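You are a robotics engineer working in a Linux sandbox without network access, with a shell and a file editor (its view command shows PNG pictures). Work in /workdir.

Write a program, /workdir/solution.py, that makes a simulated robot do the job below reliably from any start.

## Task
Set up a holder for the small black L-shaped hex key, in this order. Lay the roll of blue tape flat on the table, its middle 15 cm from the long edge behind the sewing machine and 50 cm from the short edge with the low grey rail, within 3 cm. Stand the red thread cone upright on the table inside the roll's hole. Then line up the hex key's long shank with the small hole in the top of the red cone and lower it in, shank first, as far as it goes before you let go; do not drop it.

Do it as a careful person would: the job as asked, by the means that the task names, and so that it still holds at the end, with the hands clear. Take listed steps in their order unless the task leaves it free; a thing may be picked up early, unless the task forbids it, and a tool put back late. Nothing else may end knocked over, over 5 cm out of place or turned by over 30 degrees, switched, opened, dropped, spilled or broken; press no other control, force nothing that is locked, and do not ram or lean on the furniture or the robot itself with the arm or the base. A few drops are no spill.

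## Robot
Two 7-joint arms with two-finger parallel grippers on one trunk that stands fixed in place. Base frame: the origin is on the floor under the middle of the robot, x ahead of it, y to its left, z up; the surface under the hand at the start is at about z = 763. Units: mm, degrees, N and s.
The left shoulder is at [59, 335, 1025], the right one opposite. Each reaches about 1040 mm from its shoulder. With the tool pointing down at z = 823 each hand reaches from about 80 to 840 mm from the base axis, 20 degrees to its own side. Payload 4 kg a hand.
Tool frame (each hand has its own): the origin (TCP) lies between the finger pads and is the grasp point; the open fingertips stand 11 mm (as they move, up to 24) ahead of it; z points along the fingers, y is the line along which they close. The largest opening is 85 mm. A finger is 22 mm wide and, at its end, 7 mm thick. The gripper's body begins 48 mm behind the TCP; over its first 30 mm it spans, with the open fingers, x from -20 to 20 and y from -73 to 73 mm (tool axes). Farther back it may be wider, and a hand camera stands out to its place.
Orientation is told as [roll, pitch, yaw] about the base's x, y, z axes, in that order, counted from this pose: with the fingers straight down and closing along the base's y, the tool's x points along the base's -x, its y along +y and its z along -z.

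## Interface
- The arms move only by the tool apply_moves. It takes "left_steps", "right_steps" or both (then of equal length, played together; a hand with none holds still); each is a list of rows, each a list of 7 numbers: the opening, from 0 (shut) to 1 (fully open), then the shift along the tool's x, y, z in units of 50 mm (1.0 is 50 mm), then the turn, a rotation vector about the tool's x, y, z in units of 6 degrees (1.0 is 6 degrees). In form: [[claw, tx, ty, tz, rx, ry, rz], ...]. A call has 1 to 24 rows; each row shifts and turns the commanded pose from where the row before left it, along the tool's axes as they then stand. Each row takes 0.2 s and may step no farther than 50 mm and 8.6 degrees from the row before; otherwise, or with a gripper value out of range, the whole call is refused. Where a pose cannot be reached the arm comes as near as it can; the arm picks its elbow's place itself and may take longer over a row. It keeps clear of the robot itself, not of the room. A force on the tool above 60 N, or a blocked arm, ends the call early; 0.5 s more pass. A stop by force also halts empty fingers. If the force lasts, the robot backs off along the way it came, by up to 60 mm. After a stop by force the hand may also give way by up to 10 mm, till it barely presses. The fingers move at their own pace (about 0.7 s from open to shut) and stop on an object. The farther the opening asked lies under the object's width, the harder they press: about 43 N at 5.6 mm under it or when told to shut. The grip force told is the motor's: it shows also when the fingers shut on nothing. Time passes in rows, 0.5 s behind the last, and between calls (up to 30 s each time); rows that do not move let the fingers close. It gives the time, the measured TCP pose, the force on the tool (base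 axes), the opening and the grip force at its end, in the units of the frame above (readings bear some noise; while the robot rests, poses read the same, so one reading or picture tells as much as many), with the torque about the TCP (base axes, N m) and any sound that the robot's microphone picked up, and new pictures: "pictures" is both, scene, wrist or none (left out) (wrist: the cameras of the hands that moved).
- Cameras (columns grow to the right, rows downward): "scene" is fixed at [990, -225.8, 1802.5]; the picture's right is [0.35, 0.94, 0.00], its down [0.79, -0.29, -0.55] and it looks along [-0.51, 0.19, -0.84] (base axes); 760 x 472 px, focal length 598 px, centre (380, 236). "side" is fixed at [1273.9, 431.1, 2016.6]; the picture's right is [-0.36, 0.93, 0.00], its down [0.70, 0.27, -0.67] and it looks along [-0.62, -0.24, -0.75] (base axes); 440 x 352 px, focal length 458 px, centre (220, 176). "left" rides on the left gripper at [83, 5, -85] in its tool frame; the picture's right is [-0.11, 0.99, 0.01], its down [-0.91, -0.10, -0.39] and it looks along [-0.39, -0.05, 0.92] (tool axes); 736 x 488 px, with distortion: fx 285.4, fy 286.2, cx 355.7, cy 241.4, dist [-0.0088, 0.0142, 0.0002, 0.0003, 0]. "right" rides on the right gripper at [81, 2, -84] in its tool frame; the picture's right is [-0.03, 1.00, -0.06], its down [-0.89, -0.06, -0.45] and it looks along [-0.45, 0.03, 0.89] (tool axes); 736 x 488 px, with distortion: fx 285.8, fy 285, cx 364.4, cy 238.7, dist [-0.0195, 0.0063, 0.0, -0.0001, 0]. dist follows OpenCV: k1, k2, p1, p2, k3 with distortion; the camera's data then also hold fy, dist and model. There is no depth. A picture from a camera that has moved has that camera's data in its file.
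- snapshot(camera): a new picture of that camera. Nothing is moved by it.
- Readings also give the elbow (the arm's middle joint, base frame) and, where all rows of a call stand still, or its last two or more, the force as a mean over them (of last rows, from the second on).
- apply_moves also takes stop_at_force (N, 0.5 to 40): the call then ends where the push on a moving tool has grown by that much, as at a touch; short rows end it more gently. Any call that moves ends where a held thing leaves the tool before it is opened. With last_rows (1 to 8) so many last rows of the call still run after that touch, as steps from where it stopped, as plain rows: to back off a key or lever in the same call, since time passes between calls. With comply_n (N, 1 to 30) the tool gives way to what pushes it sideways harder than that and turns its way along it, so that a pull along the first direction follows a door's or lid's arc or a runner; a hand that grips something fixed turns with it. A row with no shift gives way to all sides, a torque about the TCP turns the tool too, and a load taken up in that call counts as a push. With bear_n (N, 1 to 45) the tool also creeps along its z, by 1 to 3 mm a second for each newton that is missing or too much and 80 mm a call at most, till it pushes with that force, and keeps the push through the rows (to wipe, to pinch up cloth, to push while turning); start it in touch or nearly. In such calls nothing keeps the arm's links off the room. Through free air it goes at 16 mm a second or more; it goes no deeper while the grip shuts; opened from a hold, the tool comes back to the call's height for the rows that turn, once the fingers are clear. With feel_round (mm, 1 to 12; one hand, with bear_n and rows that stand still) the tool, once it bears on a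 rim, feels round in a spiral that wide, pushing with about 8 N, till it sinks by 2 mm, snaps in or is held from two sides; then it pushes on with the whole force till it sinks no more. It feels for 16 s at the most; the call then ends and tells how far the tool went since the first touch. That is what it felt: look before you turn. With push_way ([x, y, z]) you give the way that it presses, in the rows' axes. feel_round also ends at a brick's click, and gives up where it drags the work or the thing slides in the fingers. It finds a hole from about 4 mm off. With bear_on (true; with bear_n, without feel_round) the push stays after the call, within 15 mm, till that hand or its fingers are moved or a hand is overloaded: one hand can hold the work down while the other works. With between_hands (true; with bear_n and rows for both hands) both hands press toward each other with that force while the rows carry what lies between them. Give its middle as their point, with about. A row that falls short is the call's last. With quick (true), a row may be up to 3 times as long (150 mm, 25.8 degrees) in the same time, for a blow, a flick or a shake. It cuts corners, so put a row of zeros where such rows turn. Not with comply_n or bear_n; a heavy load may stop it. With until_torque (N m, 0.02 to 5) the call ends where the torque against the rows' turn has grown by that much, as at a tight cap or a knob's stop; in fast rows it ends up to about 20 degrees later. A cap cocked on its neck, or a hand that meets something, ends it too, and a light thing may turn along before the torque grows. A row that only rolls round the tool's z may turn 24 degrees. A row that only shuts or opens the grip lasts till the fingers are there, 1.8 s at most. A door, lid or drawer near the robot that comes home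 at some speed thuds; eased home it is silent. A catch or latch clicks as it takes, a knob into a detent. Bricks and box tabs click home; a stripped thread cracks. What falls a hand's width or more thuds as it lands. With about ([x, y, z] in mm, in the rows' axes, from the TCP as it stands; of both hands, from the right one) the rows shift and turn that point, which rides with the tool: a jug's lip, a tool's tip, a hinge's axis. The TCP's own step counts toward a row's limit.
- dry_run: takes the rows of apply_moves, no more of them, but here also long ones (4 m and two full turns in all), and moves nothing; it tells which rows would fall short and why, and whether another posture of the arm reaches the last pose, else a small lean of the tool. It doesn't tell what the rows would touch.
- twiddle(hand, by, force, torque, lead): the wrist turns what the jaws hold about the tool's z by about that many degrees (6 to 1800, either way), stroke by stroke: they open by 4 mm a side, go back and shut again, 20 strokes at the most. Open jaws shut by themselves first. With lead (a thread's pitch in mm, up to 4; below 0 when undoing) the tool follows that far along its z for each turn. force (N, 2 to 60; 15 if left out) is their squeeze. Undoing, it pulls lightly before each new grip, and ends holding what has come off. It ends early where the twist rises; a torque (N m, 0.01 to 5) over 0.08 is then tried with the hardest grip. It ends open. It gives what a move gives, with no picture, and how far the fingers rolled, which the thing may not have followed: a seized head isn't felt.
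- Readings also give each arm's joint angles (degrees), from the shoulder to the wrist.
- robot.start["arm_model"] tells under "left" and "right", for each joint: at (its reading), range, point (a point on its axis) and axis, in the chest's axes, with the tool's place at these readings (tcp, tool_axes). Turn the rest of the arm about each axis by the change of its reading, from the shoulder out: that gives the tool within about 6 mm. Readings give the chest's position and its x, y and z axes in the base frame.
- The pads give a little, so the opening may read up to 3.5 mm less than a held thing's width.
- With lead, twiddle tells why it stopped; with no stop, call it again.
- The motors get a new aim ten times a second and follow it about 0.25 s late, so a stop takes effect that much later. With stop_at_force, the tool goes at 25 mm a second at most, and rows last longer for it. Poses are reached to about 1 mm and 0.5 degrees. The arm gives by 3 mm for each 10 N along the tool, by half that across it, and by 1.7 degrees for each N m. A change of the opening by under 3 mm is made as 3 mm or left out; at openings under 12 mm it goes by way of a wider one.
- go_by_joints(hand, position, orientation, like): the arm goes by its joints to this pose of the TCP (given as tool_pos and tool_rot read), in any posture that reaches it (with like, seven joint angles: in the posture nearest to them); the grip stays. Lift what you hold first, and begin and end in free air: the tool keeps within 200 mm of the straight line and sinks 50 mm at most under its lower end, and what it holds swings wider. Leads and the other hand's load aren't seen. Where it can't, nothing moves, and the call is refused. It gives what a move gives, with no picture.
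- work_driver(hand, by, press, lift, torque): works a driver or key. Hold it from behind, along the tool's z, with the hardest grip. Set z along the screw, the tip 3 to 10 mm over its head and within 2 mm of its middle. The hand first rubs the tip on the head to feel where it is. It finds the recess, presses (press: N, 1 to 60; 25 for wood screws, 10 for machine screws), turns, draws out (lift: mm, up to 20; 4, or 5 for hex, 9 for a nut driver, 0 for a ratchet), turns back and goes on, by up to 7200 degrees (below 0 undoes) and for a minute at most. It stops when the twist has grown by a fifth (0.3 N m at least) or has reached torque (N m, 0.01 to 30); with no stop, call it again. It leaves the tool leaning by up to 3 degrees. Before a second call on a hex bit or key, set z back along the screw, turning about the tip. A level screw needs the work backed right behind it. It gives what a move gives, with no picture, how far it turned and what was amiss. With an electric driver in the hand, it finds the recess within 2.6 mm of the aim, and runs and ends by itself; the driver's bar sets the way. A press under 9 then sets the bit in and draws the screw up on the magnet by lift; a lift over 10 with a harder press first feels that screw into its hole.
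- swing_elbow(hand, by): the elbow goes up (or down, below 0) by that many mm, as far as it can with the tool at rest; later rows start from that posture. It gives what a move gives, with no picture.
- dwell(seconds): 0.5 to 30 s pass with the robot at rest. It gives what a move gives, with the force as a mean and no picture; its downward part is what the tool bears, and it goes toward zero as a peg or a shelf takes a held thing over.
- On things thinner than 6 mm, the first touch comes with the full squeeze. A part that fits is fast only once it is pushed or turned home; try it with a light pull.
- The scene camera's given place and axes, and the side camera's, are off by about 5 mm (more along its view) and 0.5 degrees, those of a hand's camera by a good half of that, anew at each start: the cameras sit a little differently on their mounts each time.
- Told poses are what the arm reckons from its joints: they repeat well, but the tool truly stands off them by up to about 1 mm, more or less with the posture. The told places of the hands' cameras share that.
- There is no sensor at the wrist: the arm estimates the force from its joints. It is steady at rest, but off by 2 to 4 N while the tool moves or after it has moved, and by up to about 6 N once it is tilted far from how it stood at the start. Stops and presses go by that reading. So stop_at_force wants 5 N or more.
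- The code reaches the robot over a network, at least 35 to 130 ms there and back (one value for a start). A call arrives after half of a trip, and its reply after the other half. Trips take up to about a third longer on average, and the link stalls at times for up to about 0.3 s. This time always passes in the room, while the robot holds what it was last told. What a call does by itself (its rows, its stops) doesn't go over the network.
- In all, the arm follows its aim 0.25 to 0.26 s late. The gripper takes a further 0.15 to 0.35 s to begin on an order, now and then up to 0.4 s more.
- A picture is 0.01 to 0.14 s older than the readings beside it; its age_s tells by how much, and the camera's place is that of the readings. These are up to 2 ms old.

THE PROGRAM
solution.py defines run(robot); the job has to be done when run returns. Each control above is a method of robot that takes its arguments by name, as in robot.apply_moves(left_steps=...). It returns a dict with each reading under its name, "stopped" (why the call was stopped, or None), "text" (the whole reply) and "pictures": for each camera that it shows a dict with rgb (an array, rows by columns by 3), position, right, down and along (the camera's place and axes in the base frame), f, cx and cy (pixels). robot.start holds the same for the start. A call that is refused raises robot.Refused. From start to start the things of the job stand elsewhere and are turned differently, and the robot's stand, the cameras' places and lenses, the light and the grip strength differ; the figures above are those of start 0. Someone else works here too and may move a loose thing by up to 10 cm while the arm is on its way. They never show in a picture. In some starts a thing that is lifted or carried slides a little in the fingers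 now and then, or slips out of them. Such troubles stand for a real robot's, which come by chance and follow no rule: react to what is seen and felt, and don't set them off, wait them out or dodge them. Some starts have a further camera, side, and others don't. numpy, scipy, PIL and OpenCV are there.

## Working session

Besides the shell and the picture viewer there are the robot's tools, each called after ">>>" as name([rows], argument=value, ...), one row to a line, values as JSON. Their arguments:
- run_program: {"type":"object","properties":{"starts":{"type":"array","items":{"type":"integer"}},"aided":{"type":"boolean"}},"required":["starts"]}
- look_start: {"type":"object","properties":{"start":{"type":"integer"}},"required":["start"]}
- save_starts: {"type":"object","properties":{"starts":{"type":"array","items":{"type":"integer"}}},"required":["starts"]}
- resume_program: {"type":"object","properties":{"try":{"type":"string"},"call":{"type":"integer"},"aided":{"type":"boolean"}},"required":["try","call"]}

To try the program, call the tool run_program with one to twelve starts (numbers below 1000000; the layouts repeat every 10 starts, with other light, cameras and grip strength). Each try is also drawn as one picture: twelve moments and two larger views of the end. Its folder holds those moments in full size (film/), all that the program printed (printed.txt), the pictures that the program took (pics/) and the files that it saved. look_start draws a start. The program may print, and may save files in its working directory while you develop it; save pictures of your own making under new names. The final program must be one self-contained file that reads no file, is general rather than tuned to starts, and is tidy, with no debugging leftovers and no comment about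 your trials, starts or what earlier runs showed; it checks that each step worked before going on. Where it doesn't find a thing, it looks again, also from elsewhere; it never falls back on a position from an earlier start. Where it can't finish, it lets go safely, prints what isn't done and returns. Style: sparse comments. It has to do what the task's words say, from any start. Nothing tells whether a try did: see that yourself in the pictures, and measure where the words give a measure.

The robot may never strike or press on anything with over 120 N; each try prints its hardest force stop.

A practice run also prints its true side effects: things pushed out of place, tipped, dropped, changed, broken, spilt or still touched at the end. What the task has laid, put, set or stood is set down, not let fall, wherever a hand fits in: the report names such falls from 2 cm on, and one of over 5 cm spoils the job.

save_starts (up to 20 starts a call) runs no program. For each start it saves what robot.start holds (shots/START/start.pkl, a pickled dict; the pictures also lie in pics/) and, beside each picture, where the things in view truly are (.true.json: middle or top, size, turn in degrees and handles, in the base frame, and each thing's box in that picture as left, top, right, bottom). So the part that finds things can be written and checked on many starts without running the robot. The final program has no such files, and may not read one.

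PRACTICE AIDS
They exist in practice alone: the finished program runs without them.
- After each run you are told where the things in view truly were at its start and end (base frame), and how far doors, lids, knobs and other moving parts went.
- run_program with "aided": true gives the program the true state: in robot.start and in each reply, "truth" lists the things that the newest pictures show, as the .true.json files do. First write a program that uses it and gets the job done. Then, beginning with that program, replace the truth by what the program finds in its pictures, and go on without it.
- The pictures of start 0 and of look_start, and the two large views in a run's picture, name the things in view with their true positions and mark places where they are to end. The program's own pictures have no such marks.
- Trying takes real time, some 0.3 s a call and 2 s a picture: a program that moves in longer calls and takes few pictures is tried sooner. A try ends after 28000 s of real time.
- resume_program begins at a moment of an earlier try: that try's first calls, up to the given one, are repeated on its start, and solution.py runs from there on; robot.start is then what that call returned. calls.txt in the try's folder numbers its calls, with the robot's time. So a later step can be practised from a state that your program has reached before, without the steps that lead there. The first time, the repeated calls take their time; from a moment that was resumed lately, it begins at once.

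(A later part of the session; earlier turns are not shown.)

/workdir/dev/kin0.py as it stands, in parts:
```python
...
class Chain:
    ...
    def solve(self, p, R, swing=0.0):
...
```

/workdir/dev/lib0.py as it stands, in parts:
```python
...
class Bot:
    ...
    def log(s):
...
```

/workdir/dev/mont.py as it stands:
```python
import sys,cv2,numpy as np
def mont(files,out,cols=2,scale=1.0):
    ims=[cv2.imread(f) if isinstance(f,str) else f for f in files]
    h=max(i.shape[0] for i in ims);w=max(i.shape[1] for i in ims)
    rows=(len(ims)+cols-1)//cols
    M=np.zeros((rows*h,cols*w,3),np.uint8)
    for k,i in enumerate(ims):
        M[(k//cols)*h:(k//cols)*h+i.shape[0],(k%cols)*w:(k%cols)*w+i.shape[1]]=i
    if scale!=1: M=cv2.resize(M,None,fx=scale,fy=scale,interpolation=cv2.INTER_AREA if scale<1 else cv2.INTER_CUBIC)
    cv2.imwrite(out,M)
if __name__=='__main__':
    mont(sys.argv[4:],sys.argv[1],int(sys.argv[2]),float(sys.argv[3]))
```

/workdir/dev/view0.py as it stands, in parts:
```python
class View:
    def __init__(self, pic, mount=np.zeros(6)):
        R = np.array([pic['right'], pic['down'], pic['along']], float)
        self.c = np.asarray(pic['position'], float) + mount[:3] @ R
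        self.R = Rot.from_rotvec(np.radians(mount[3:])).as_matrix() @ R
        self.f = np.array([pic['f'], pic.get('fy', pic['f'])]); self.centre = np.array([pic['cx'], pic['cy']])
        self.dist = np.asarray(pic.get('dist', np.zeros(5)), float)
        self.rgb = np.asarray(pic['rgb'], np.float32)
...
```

```bash
cd /workdir; cat > dev/p1_base.py <<'E'
"""Sets up the hex key's holder: tape roll to its place, red cone into the roll, key into the cone.

Units are mm, degrees and N, in the base frame. A pose is a pair (position, axes as columns).
"""
from dataclasses import dataclass, replace
from functools import cached_property
from itertools import product

import cv2
import numpy as np
from scipy.ndimage import gaussian_filter1d, map_coordinates
from scipy.spatial import cKDTree
from scipy.spatial.transform import Rotation

UP = np.array([0.0, 0.0, 1.0])
TOOL_DOWN = np.diag([-1.0, 1.0, -1.0])
FULL_OPENING = 85.0
ROUGH_TABLE_Z = 760.0
GOAL_FROM_RAIL_EDGE = 500.0
GOAL_FROM_BACK_EDGE = 150.0
STRIP = (1180.0, 480.0)  # the part of the table behind the sewing machine


class Setback(Exception):
    """A step did not work; the scene has to be looked at again."""


# ---------------------------------------------------------------- geometry

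def norm(v):
    return np.linalg.norm(v, axis=-1)


def unit(v):
    v = np.asarray(v, float)
    return v / np.maximum(norm(v), 1e-9)[..., None]


def level(v):
    return np.asarray(v, float) * [1, 1, 0]


def heading(degrees):
    a = np.radians(degrees)
    return np.stack([np.cos(a), np.sin(a), np.zeros_like(a)], -1)


def spin(degrees_vector):
    return Rotation.from_rotvec(degrees_vector, degrees=True).as_matrix()


def angle(a, b):
    return np.degrees(np.arccos(np.clip(unit(a) @ unit(b), -1, 1)))


def swing_onto(a, b):
    return spin(unit(np.cross(a, b)) * angle(a, b))


def axes(z, x):
    z = unit(z)
    x = unit(x - z * (x @ z))
    return np.column_stack([x, np.cross(z, x), z])


def spokes(axis, count):
    other = heading(0.0) if abs(axis[0]) < 0.8 else heading(90.0)
    return heading(np.arange(count) * 360.0 / count) @ axes(axis, other).T


def tip_reach(opening):
    """How far the fingertips stand ahead of the TCP."""
    return np.interp(opening, [0, 15, 30, 45, 60, 72, 85], [24.2, 24.0, 23.2, 21.4, 18.5, 15.2, 11.0])


E
cat > dev/p2_view.py <<'E'
# ---------------------------------------------------------------- pictures

class View:
    """A picture with its camera. mount corrects the camera's told place, in its own axes."""

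    def __init__(self, picture, mount=(0.0, 0.0, 0.0), weight=1.0):
        self.axes = np.array([picture[k] for k in ("right", "down", "along")], float)
        self.place = np.asarray(picture["position"], float) + np.asarray(mount) @ self.axes
        self.focal = np.array([picture["f"], picture.get("fy", picture["f"])], float)
        self.centre = np.array([picture["cx"], picture["cy"]], float)
        self.dist = np.asarray(picture.get("dist", np.zeros(5)), float)
        self.weight = weight
        rgb = cv2.GaussianBlur(np.asarray(picture["rgb"], np.float32), (0, 0), 0.6)
        self.size = np.array(rgb.shape[1::-1])
        some = rgb[::4, ::4].reshape(-1, 3)
        low = some.min(1)
        pale = some[(low >= 0.7 * np.percentile(low, 95)) & (low > 0.55 * some.max(1))]
        self.rgb = rgb / (np.median(pale, 0) if len(pale) else np.float32(180))

    def project(self, points):
        local = (np.asarray(points) - self.place) @ self.axes.T
        depth = np.maximum(local[..., 2], 1.0)
        x, y = local[..., 0] / depth, local[..., 1] / depth
        k1, k2, p1, p2, k3 = self.dist
        r2 = np.minimum(x * x + y * y, 3.2)
        gain = 1 + r2 * (k1 + r2 * (k2 + r2 * k3)) + 2 * np.clip(p1 * y + p2 * x, -0.02, 0.02)
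        return np.stack([x * gain + p2 * r2, y * gain + p1 * r2], -1) * self.focal + self.centre

    def on_plane(self, pixel, z):
        ray = np.append((pixel - self.centre) / self.focal, 1.0)
        for _ in range(5):
            ray[:2] += (pixel - self.project(self.place + 100 * ray @ self.axes)) / self.focal
        ray = ray @ self.axes
        return self.place + ray * (z - self.place[2]) / min(ray[2], -1e-3)

    def covers(self, pixels, margin=2):
        return np.all((pixels >= margin) & (pixels <= self.size - 1 - margin), -1)

    def pixels_per_mm(self, point):
        return self.focal[0] / max((point - self.place) @ self.axes[2], 20.0)

    def seen_at(self, image, points):
        return sample(image, self.project(points), "constant")

    @cached_property
    def bright(self):
        return self.rgb.max(2)

    @cached_property
    def blueness(self):
        r, g, b = np.moveaxis(self.rgb, 2, 0)
        return (b - r - np.maximum(g - b, 0)) / (b + r + 0.15)

    @cached_property
    def redness(self):
        r, g, b = np.moveaxis(self.rgb, 2, 0)
        return (r - np.maximum(g, b) - np.maximum(g - b, 0)) / (r + g + 0.12)

    @cached_property
    def bare(self):
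        """1 where the picture looks like the pale table top."""
        low = self.rgb.min(2)
        return ((low > 0.4) & (low > 0.72 * self.bright)).astype(np.float32)

    def dark_lines(self, width):
        """Contrast of dark lines up to that many pixels wide, and the brightness beside them."""
        size = 2 * int(width * 0.6 + 3) + 1
        beside = cv2.morphologyEx(self.bright, cv2.MORPH_CLOSE,
                                  cv2.getStructuringElement(cv2.MORPH_ELLIPSE, (size, size)))
        lines = (beside - self.bright) / (beside + 0.1)
        return cv2.GaussianBlur(lines, (0, 0), max(0.3 * width, 0.4)), beside


def sample(image, pixels, mode="nearest"):
    return map_coordinates(image, [pixels[..., 1], pixels[..., 0]], order=1, mode=mode)


def peaks(scores):
    """Sub-sample index of the highest value in each row."""
    rows = np.arange(len(scores))
    at = np.clip(scores.argmax(1), 1, scores.shape[1] - 2)
    a, b, c = scores[rows, at - 1], scores[rows, at], scores[rows, at + 1]
    return at + np.clip(0.5 * (c - a) / np.maximum(2 * b - a - c, 1e-9), -1, 1)


def find_edges(view, image, pixels, normals, reach, least):
    """Offsets along the normals to where the image falls off, and which of them count."""
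    steps = np.arange(-reach - 2, reach + 2.25, 0.5)
    values = sample(image, pixels[:, None] + normals[:, None] * steps[:, None])
    drop = values[:, :-8] - values[:, 8:]
    rough = steps[4:-4][(drop * (1 - 0.3 * (steps[4:-4] / reach) ** 2)).argmax(1)]
    near = rough[:, None] + np.arange(-4, 4.25, 0.5)
    across = pixels[:, None] + normals[:, None] * near[..., None]
    colours = np.stack([sample(view.rgb[..., k], across) for k in range(3)], -1)
    change = colours[:, 11] - colours[:, 5]
    slope = (gaussian_filter1d(colours, 1.0, axis=1, order=1) * change[:, None]).sum(-1)
    offsets = rough - 2 + 0.5 * peaks(slope[:, 4:13])
    return offsets, (drop.max(1) > least) & view.covers(pixels, reach)


def find_ridges(view, image, pixels, normals, reach, least):
    steps = np.arange(-reach, reach + 0.25, 0.5)
    values = sample(image, pixels[:, None] + normals[:, None] * steps[:, None])
    offsets = -reach + 0.5 * peaks(values)
    return offsets, (values.max(1) > least) & (abs(offsets) < reach - 0.5) & view.covers(pixels, reach)


@dataclass
class Outline:
    """Model points (by index) to be matched in one view, along normals in its picture."""
    index: np.ndarray
    normals: np.ndarray
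    image: np.ndarray
    least: float
    find: object = find_edges
    weight: float = 1.0


def picture_normals(view, points, along, outward):
    pixels = view.project(points)
    normals = unit(view.project(points + along) - pixels)[:, ::-1] * [1, -1]
    side = ((view.project(points + outward) - pixels) * normals).sum(1)
    return normals * np.where(side < 0, -1, 1)[:, None]


def fit(points_of, outlines_of, views, spread, reaches):
    """Fits a model's parameters (0 at first, with that spread) to its outlines in the views.

    Returns them and, for each view, the share of the outline that lies where the model has it.
    """
    spread = np.asarray(spread, float)
    x = np.zeros(len(spread))
    for reach_mm in reaches:
        points = points_of(x)
        nudged = np.array([points_of(x + 0.01 * step) for step in np.diag(spread)])
        slopes, gaps, weights, owners = [], [], [], []
        for k, view in enumerate(views):
            pixels = view.project(points)
            motion = (view.project(nudged) - pixels) * 100
            reach = float(np.clip(np.ceil(reach_mm * view.pixels_per_mm(points.mean(0))), 3, 40))
            for o in outlines_of(x, view):
                gap, found = o.find(view, o.image, pixels[o.index], o.normals, reach, o.least)
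                slopes.append((motion[:, o.index] * o.normals).sum(-1).T)
                gaps.append(gap)
                weights.append(found * o.weight * view.weight)
                owners.append(np.full((len(gap), 2), (k, reach)))
        slopes, gaps, weights, owners = map(np.concatenate, (slopes, gaps, weights, owners))
        left = gaps
        for share in (0.6, 0.4, 0.25, 0.15, 0.15):
            w = weights / (1 + (left / np.maximum(share * owners[:, 1], 0.8)) ** 2) ** 2
            step = np.linalg.solve(slopes.T * w @ slopes + np.eye(len(x)), slopes.T @ (w * gaps) - x / spread)
            left = gaps - slopes @ step
        x = x + step * spread
    matched = (weights > 0) & (abs(left) < 2.0)
    return x, [matched[owners[:, 0] == k].mean() for k in range(len(views))]


def calibrate(views, tool):
    """The correction to a hand camera's told place, from where its pictures show the open pads.

    tool is the hand's pose at the first view.
    """
    edges = [((11.0, 44.0, 10.6), (11.0, 49.0, 10.6), (1, 0, 0), 10),
             ((7.0, 42.6, 10.6), (-7.0, 42.6, 10.6), (0, -1, 0), 10),
             ((-10.8, 42.6, 6.0), (-10.8, 42.6, -20.0), (0, -1, 0), 14),
             ((11.0, 50.0, 9.5), (11.0, 50.0, 3.0), (0, 1, 0), 5)]
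    points, along, outward = (np.concatenate(part) for part in zip(*[
        (np.linspace(a, b, n), np.tile(unit(np.subtract(b, a)), (n, 1)), np.tile(out, (n, 1)))
        for a, b, out, n in edges]))
    points, along, outward = (np.concatenate([p, p * [1, -1, 1]]) @ tool[1].T for p in (points, along, outward))
    points = points + tool[0]
    view = views[0]
    view.rgb = np.mean([v.rgb for v in views], 0)
    dark = -np.log(view.rgb.max(2) + 0.1)
    normals = picture_normals(view, points, along, outward)
    shifts = np.array(list(product(np.arange(-9, 9.1, 0.75), np.arange(-9, 9.1, 0.75), np.arange(-18, 18.1, 1.5))))
    pixels = view.project(points - (shifts @ view.axes)[:, None])
    drop = sample(dark, pixels - 2 * normals) - sample(dark, pixels + 2 * normals)
    rough = shifts[np.clip(drop, -0.1, 0.6).mean(1).argmax()]
    fine, shares = fit(lambda x: points - (rough + x) @ view.axes,
                       lambda x, _: [Outline(np.arange(len(points)), normals, dark, 0.15)],
                       [view], [3, 3, 3], (1, 1))
    return rough + fine, shares[0]


E
cat > dev/t_cal.py <<'E'
exec(open('dev/p1_base.py').read()+open('dev/p2_view.py').read())
import pickle,time
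np.set_printoptions(precision=2,suppress=True,linewidth=160)
def tool(d,h): return np.array(d[h+'_tool_pos']), Rotation.from_euler('xyz', d[h + '_tool_rot'], degrees=True).as_matrix() @ TOOL_DOWN
M=[];G=[]
_fe=find_edges
def spy(*a):
    global last
    last=_fe(*a); return last
_O=Outline
def Outline(*a): return _O(*a,find=spy)
for s in range(40):
    d=pickle.load(open(f'shots/{s}/start.pkl','rb'))
    for h in ('left','right'):
        t=time.time();m,sh=calibrate([View(d['pictures'][h])],tool(d,h)); M.append(np.append(m,sh)); G.append(np.where(last[1],last[0],np.nan))
M=np.array(M);print(M.reshape(-1,16),time.time()-t);print(M.mean(0),M.std(0))
G=np.array(G);print(np.nanmedian(G,0).reshape(2,-1));print(np.nanstd(G,0).reshape(2,-1))
E
python3 dev/t_cal.py
```

```text
[[  0.3    1.54  -2.25   0.81  -0.24  -1.42   3.48   0.76   2.3   -0.29  -1.55   0.53   3.36   1.83   3.29   0.77]
 [  0.88  -1.83  -2.4    0.58  -2.77  -0.24   2.99   0.69   1.95  -1.16  -0.98   0.69   2.67  -0.84  -4.27   0.69]
 [ -2.52  -0.59   2.99   0.56   1.02  -1.67   2.87   0.76  -2.74  -3.85   1.25   0.82   2.21   1.43  -1.68   0.77]
 [ -1.86  -0.21  -5.66   0.77  -2.24  -1.32   4.26   0.73   1.     0.17   2.25   0.62  -2.84  -1.1    2.51   0.74]
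 [ -1.14   0.6    0.05   0.73   2.17  -1.8   -1.99   0.88   0.16   1.02  -0.8    0.71  -1.85  -3.44   1.2    0.82]
 [ -1.67  -0.68   3.56   0.67   1.12  -0.12  -1.81   0.71  -1.93   1.82   0.72   0.55   0.99  -0.13   6.17   0.77]
 [ -0.42  -1.76  -3.48   0.53   3.19  -1.16   0.07   0.71  -0.7   -2.05  -2.99   0.62  -1.09   1.73  -1.23   0.87]
 [ -2.    -2.8   -0.36   0.54  -1.6   -4.32  -6.16   0.69  -0.46  -3.08  -4.8    0.65   0.97  -2.52   6.83   0.72]
 [ -0.31   1.76  -0.76   0.71  -2.08  -2.69   1.03   0.62   3.28  -1.01   1.95   0.65   1.05   1.53   0.85   0.79]
 [  1.     0.49  -0.29   0.71   1.95  -1.59   0.34   0.69  -0.47   1.58  -2.04   0.76   0.1   -0.88   2.66   0.73]
 [  0.18  -0.87  -7.75   0.72  -1.8   -0.9   -4.29   0.6    1.78  -0.1   -8.06   0.55   2.33   0.72   0.2    0.67]
 [ -4.29  -1.36  -3.44   0.81  -1.69  -0.77   4.55   0.68  -2.41  -1.58   1.84   0.71  -0.13  -1.89   5.68   0.64]
 [ -0.55   0.07   8.61   0.54  -1.96  -6.39   0.33   0.83  -0.22   1.28  -0.04   0.62   0.44  -2.12   1.2    0.6 ]
 [ -1.13  -0.94  -5.74   0.97   0.86  -5.95 -14.9    0.58  -3.29  -2.65  -3.32   0.83   3.05  -0.56  -6.45   0.78]
 [ -1.09  -1.72  -6.87   0.71  -1.79  -4.79   3.66   0.69   1.23  -0.98  -1.46   0.65  -2.5   -1.16   2.15   0.73]
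 [  1.45  -2.77  -0.08   0.67   1.19  -1.2   -0.4    0.62   0.69  -2.89  -4.57   0.62   1.6   -1.04   4.55   0.65]
 [  3.5   -1.53  -0.25   0.56  -0.82  -1.43  -4.42   0.67  -0.07   1.94   1.39   0.69  -0.62  -0.93  -3.88   0.81]
 [  1.77  -0.79  -2.99   0.58   3.13  -4.08  -3.05   0.65   1.93  -1.72  -5.15   0.64   0.02  -1.75   6.27   0.68]
 [ -0.92  -0.77   5.14   0.82   0.52  -3.17  -3.77   0.97  -1.08  -1.56  -6.35   0.77  -2.42  -0.66  -1.21   0.83]
 [  1.61   0.12   0.33   0.63  -0.07  -1.12  -1.39   0.68  -3.47  -0.8   -1.3    0.68   0.62   0.75   4.23   0.74]] 0.15515446662902832
[-0.05 -1.09 -0.56  0.7 ] [1.84 1.7  3.97 0.1 ]
[[-0.13 -0.22 -0.23 -0.11 -0.01  0.02  0.01  0.    0.02 -0.14  1.46  1.39  1.4   1.39  1.47  1.54  1.52  1.61  1.49  0.68 -0.79 -0.66 -0.56 -0.61 -0.8  -0.45
  -0.59 -0.54 -0.56 -0.85 -0.83 -0.83 -0.68 -0.88 -0.3  -0.09 -0.15 -0.12  0.11]
 [-0.22 -0.24 -0.32 -0.21 -0.12 -0.05 -0.04 -0.06 -0.08 -0.17  1.42  1.48  1.31  1.46  1.59  1.73  1.54  1.46  0.93  0.43 -0.85 -0.81 -0.83 -0.68 -0.82 -0.63
  -0.8  -0.68 -0.25 -0.75 -0.28 -0.23 -0.3  -0.34 -0.12  0.05  0.07  0.1   0.2 ]]
[[1.   1.1  1.38 1.1  1.01 1.43 0.89 0.92 0.9  0.88 1.54 1.57 1.38 1.45 1.43 1.33 1.3  1.42 1.36 1.45 1.27 1.48 1.18 1.61 1.19 1.67 1.47 1.64 1.46 1.49 1.31
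  1.34 1.55 1.31 1.16 1.23 1.03 1.06 0.93]
 [1.07 1.2  1.14 0.92 1.02 0.94 0.91 0.98 1.27 1.3  1.5  1.45 1.38 1.37 1.39 1.36 1.34 1.28 1.23 1.23 1.21 1.21 1.39 1.35 1.16 1.29 1.46 1.35 1.66 1.33 1.44
  1.65 1.39 1.67 1.33 1.49 1.41 1.43 1.15]]
```

```bash
cd /workdir; python3 - <<'E'
s=open('dev/p2_view.py').read()
s=s.replace("""[((11.0, 44.0, 10.6), (11.0, 49.0, 10.6), (1, 0, 0), 10),
             ((7.0, 42.6, 10.6), (-7.0, 42.6, 10.6), (0, -1, 0), 10),
             ((-10.8, 42.6, 6.0), (-10.8, 42.6, -20.0), (0, -1, 0), 14),
             ((11.0, 50.0, 9.5), (11.0, 50.0, 3.0), (0, 1, 0), 5)]""","""[((10.0, 44.0, 10.8), (10.0, 49.0, 10.8), (1, 0, 0), 10),
             ((6.5, 42.1, 10.8), (-6.0, 42.1, 10.8), (0, -1, 0), 10),
             ((-11.0, 42.6, 5.0), (-11.0, 42.6, -20.0), (0, -1, 0), 14),
             ((10.0, 50.0, 9.5), (10.0, 50.0, 3.0), (0, 1, 0), 5)]""")
open('dev/p2_view.py','w').write(s)
s=open('dev/t_cal.py').read()
s=s.replace("last=_fe(*a); return last","global args; args=a; last=_fe(*a); return last")
s=s.replace("M=np.array(M);print(M.reshape(-1,16),time.time()-t);","""        if s in (3,9,27) :
            px,nn=args[2],args[3]; n=len(px)//2
            for k in (0,1):
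                sl=slice(k*n,k*n+n); c=px[sl].mean(0).astype(int)
                im=cv2.resize(d['pictures'][h]['rgb'][c[1]-55:c[1]+75,c[0]-40:c[0]+40,::-1],None,fx=4,fy=4,interpolation=cv2.INTER_CUBIC)
                for q in px[sl]: cv2.circle(im,tuple(np.round((q-c+[40,55]+.5)*4-.5).astype(int)),2,(0,0,255),-1)
                for q in (px+nn*last[0][:,None])[sl]: cv2.circle(im,tuple(np.round((q-c+[40,55]+.5)*4-.5).astype(int)),1,(0,255,0),-1)
                ims.append(im)
mont(ims,'dev/z.png',6)
M=np.array(M);""").replace("M=[];G=[]","M=[];G=[];ims=[]\nimport sys; sys.path.insert(0,'dev')\nfrom mont import mont").replace("np.nanstd(G,0)","np.nanmedian(abs(G),0)")
open('dev/t_cal.py','w').write(s)
E
python3 dev/t_cal.py
```

```text
[-0.05 -0.3   0.22  0.9 ] [1.77 1.61 3.45 0.08]
[[-0.17 -0.29 -0.4  -0.29 -0.12 -0.07 -0.05 -0.06 -0.06 -0.1   0.46  0.43  0.41  0.42  0.41  0.44  0.47  0.44  0.44  0.16 -0.28 -0.29 -0.29 -0.24 -0.31 -0.25
  -0.26 -0.35 -0.34 -0.34 -0.37 -0.38 -0.39 -0.37 -0.19 -0.14 -0.14 -0.09  0.01]
 [-0.34 -0.39 -0.44 -0.3  -0.19 -0.14 -0.13 -0.19 -0.17 -0.18  0.39  0.38  0.38  0.35  0.39  0.4   0.36  0.38  0.32  0.09 -0.4  -0.4  -0.44 -0.36 -0.29 -0.34
  -0.29 -0.32 -0.29 -0.27 -0.24 -0.26 -0.2  -0.23 -0.22 -0.13 -0.09 -0.13 -0.04]]
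[[0.21 0.29 0.4  0.29 0.17 0.14 0.13 0.12 0.12 0.13 0.46 0.43 0.41 0.42 0.41 0.44 0.47 0.44 0.44 0.23 0.28 0.32 0.3  0.28 0.32 0.34 0.35 0.36 0.37 0.35 0.44
  0.41 0.4  0.42 0.24 0.17 0.18 0.17 0.14]
 [0.34 0.41 0.47 0.36 0.22 0.21 0.24 0.27 0.27 0.26 0.39 0.39 0.43 0.37 0.41 0.4  0.36 0.38 0.32 0.17 0.43 0.44 0.48 0.39 0.37 0.37 0.32 0.37 0.36 0.32 0.27
  0.35 0.32 0.33 0.29 0.2  0.18 0.19 0.18]]
```

View /workdir/dev/z.png

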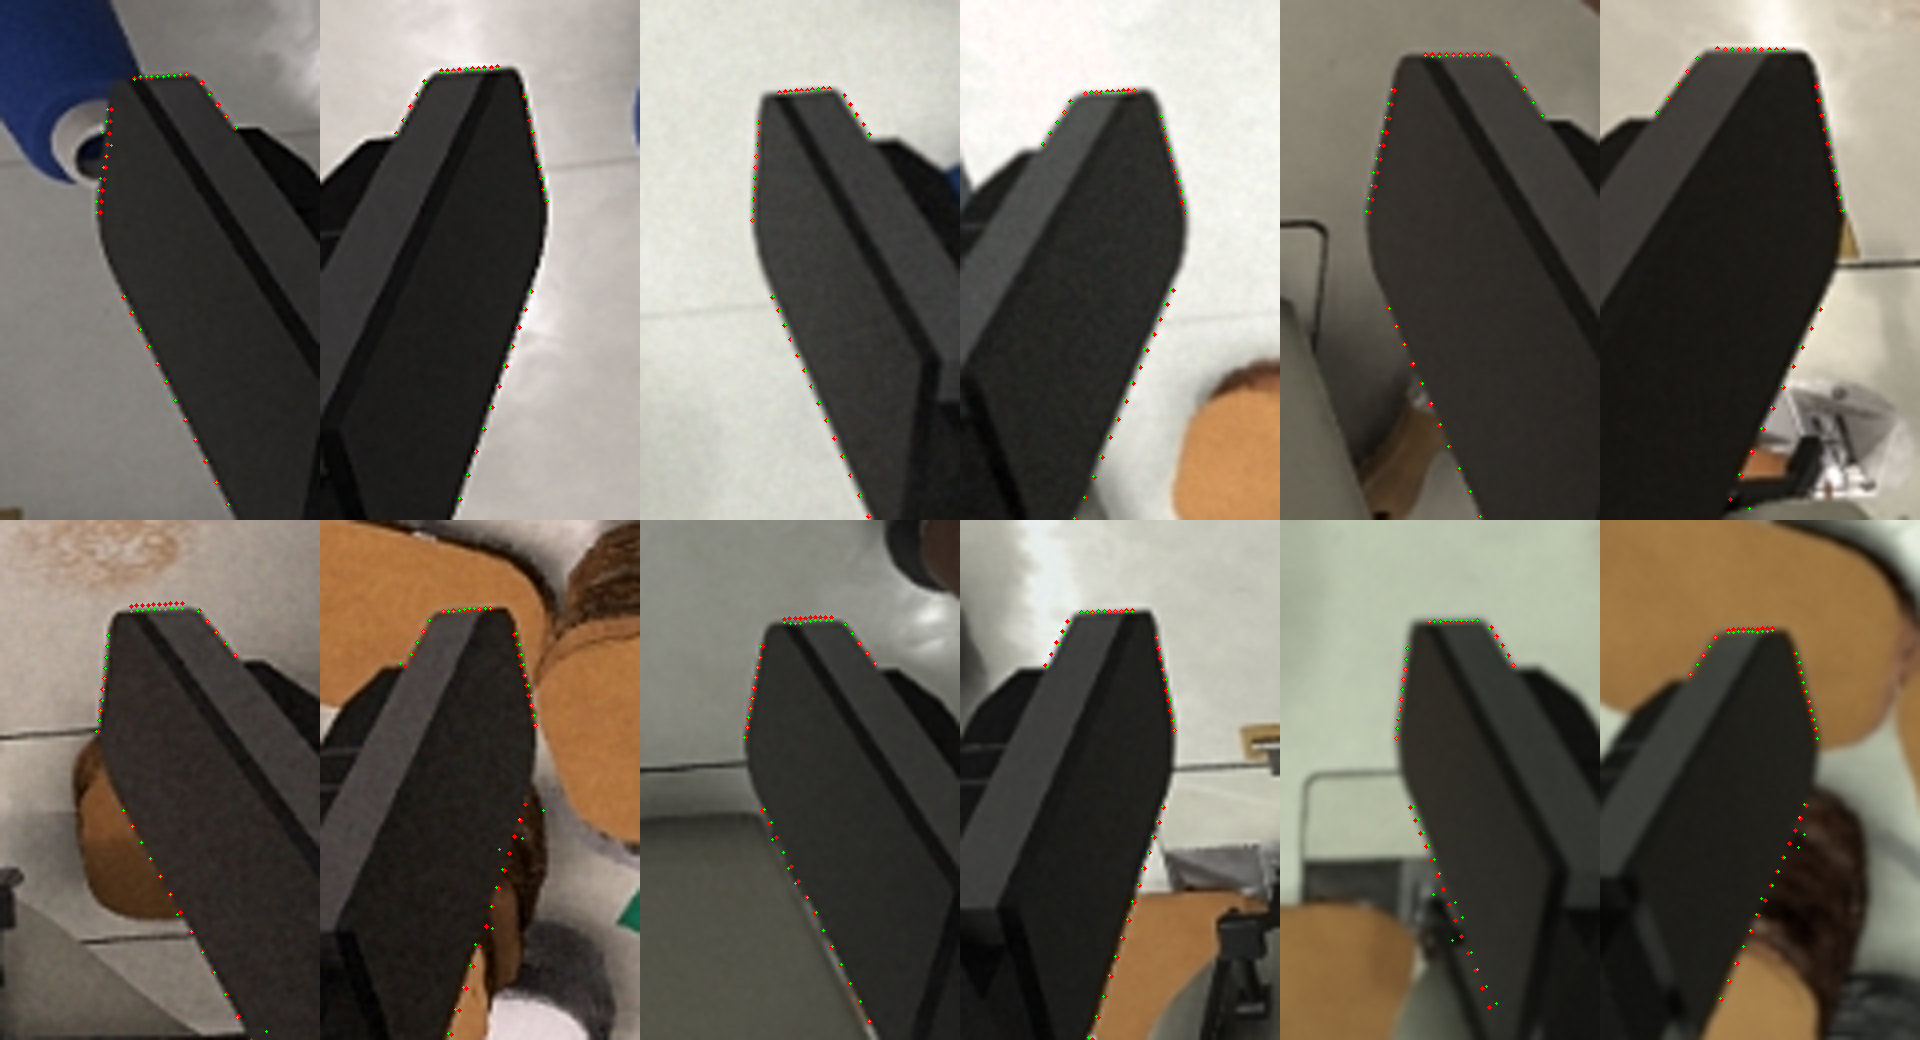

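```bash
cd /workdir; sed -i 's/((10.0, 44.0, 10.8), (10.0, 49.0, 10.8)/((9.7, 44.0, 10.8), (9.7, 49.0, 10.8)/; s/42\.1, 10\.8/41.9, 10.8/g; s/(10.0, 50.0, /(9.7, 50.0, /g; s/(-11.0, 42.6, /(-11.1, 42.6, /g' dev/p2_view.py
cat > dev/common.py <<'E'
import pickle,time,glob,json,sys
sys.path.insert(0,'dev')
from mont import mont
for f in sorted(glob.glob('dev/p[0-9]_*.py')): exec(compile(open(f).read(),f,'exec'))
np.set_printoptions(precision=2,suppress=True,linewidth=160)
def tool(d,h): return np.array(d[h+'_tool_pos']), Rotation.from_euler('xyz', d[h + '_tool_rot'], degrees=True).as_matrix() @ TOOL_DOWN
def start(s): return pickle.load(open(f'shots/{s}/start.pkl','rb'))
def mounts(d): return {h:calibrate([View(d['pictures'][h])],tool(d,h))[0] for h in ('left','right')}
def truth(s):
    T={}
    for f in glob.glob(f'shots/{s}/pics/*.true.json'):
        for o in json.load(open(f))['things']: T[o['name']]=o
    return T
E
cat > dev/t_prof.py <<'E'
exec(open('dev/common.py').read())
d=start(0);M=mounts(d);print(M)
ims=[]
c=np.array([414,-10,763.])
for name,h in [('keyin','right'),('keyover','right')]:
    o=pickle.load(open(glob.glob(f'runs/003_start0/s*_{h}_{name}.pkl')[0],'rb')); v=View(o['pic'],M[h])
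    side=unit(np.cross(UP,c-v.place))
    r,z=np.meshgrid(np.arange(-60,60,1/6),np.arange(130,-10,-1/6))
    P=c+r[...,None]*side+z[...,None]*UP
    im=np.stack([v.seen_at(v.rgb[...,k],P) for k in (2,1,0)],-1); im=np.clip(im*170,0,255).astype(np.uint8).copy()
    for k in range(0,140,10): cv2.line(im,(0,k*6),(720,k*6),(0,255,0),1); cv2.putText(im,str(130-k),(0,k*6),0,.5,(0,255,255))
    for k in range(0,120,10): cv2.line(im,(k*6,0),(k*6,840),(0,255,0),1); cv2.putText(im,str(k-60),(k*6,830),0,.5,(0,255,255))
    ims.append(im); print(v.place-c)
o=pickle.load(open('runs/002_start0/s06_left_over.pkl','rb')); v=View(o['pic'],M['left']); c=np.array([327,84,763.]);print(v.place-c)
side=unit(np.cross(UP,c-v.place));P=c+r[...,None]*side+z[...,None]*UP
im=np.stack([v.seen_at(v.rgb[...,k],P) for k in (2,1,0)],-1); im=np.clip(im*170,0,255).astype(np.uint8).copy()
o=pickle.load(open('runs/002_start0/s11_left_in.pkl','rb'))
ims[1]=cv2.resize(o['pic']['rgb'][175:325,300:410,::-1],None,fx=5.5,fy=5.5,interpolation=cv2.INTER_CUBIC)
o=pickle.load(open(glob.glob(f'runs/003_start0/s*_left_conein.pkl')[0],'rb')); v=View(o['pic'],M['left']); c=np.array([414,-10,763.])
def top(z,half,sc):
    x,y=np.meshgrid(np.arange(-half,half,1/sc),np.arange(-half,half,1/sc));P=c+np.stack([x,y,0*x+z],-1)
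    im=np.stack([v.seen_at(v.rgb[...,k],P) for k in (2,1,0)],-1); im=np.clip(im*170,0,255).astype(np.uint8).copy()
    st=5 if half<30 else 10
    for k in range(0,2*half,st): cv2.line(im,(int(k*sc),0),(int(k*sc),840),(0,255,0),1); cv2.putText(im,str(k-half),(int(k*sc),20),0,.35,(0,255,255));cv2.line(im,(0,int(k*sc)),(840,int(k*sc)),(0,255,0),1)
    return im
ims.append(np.vstack([top(118,20,10.5),top(25.4,60,3.5)]))
mont(ims,'dev/z.png',3,0.85)
E
python3 dev/t_prof.py
```

```text
{'left': array([-0.02,  2.56, -2.06]), 'right': array([ 0.26, -0.47,  4.29])}
[ 56.02 -97.13 117.28]
[ 55.85 -98.12 221.46]
[ 42.08 190.23 249.93]
```

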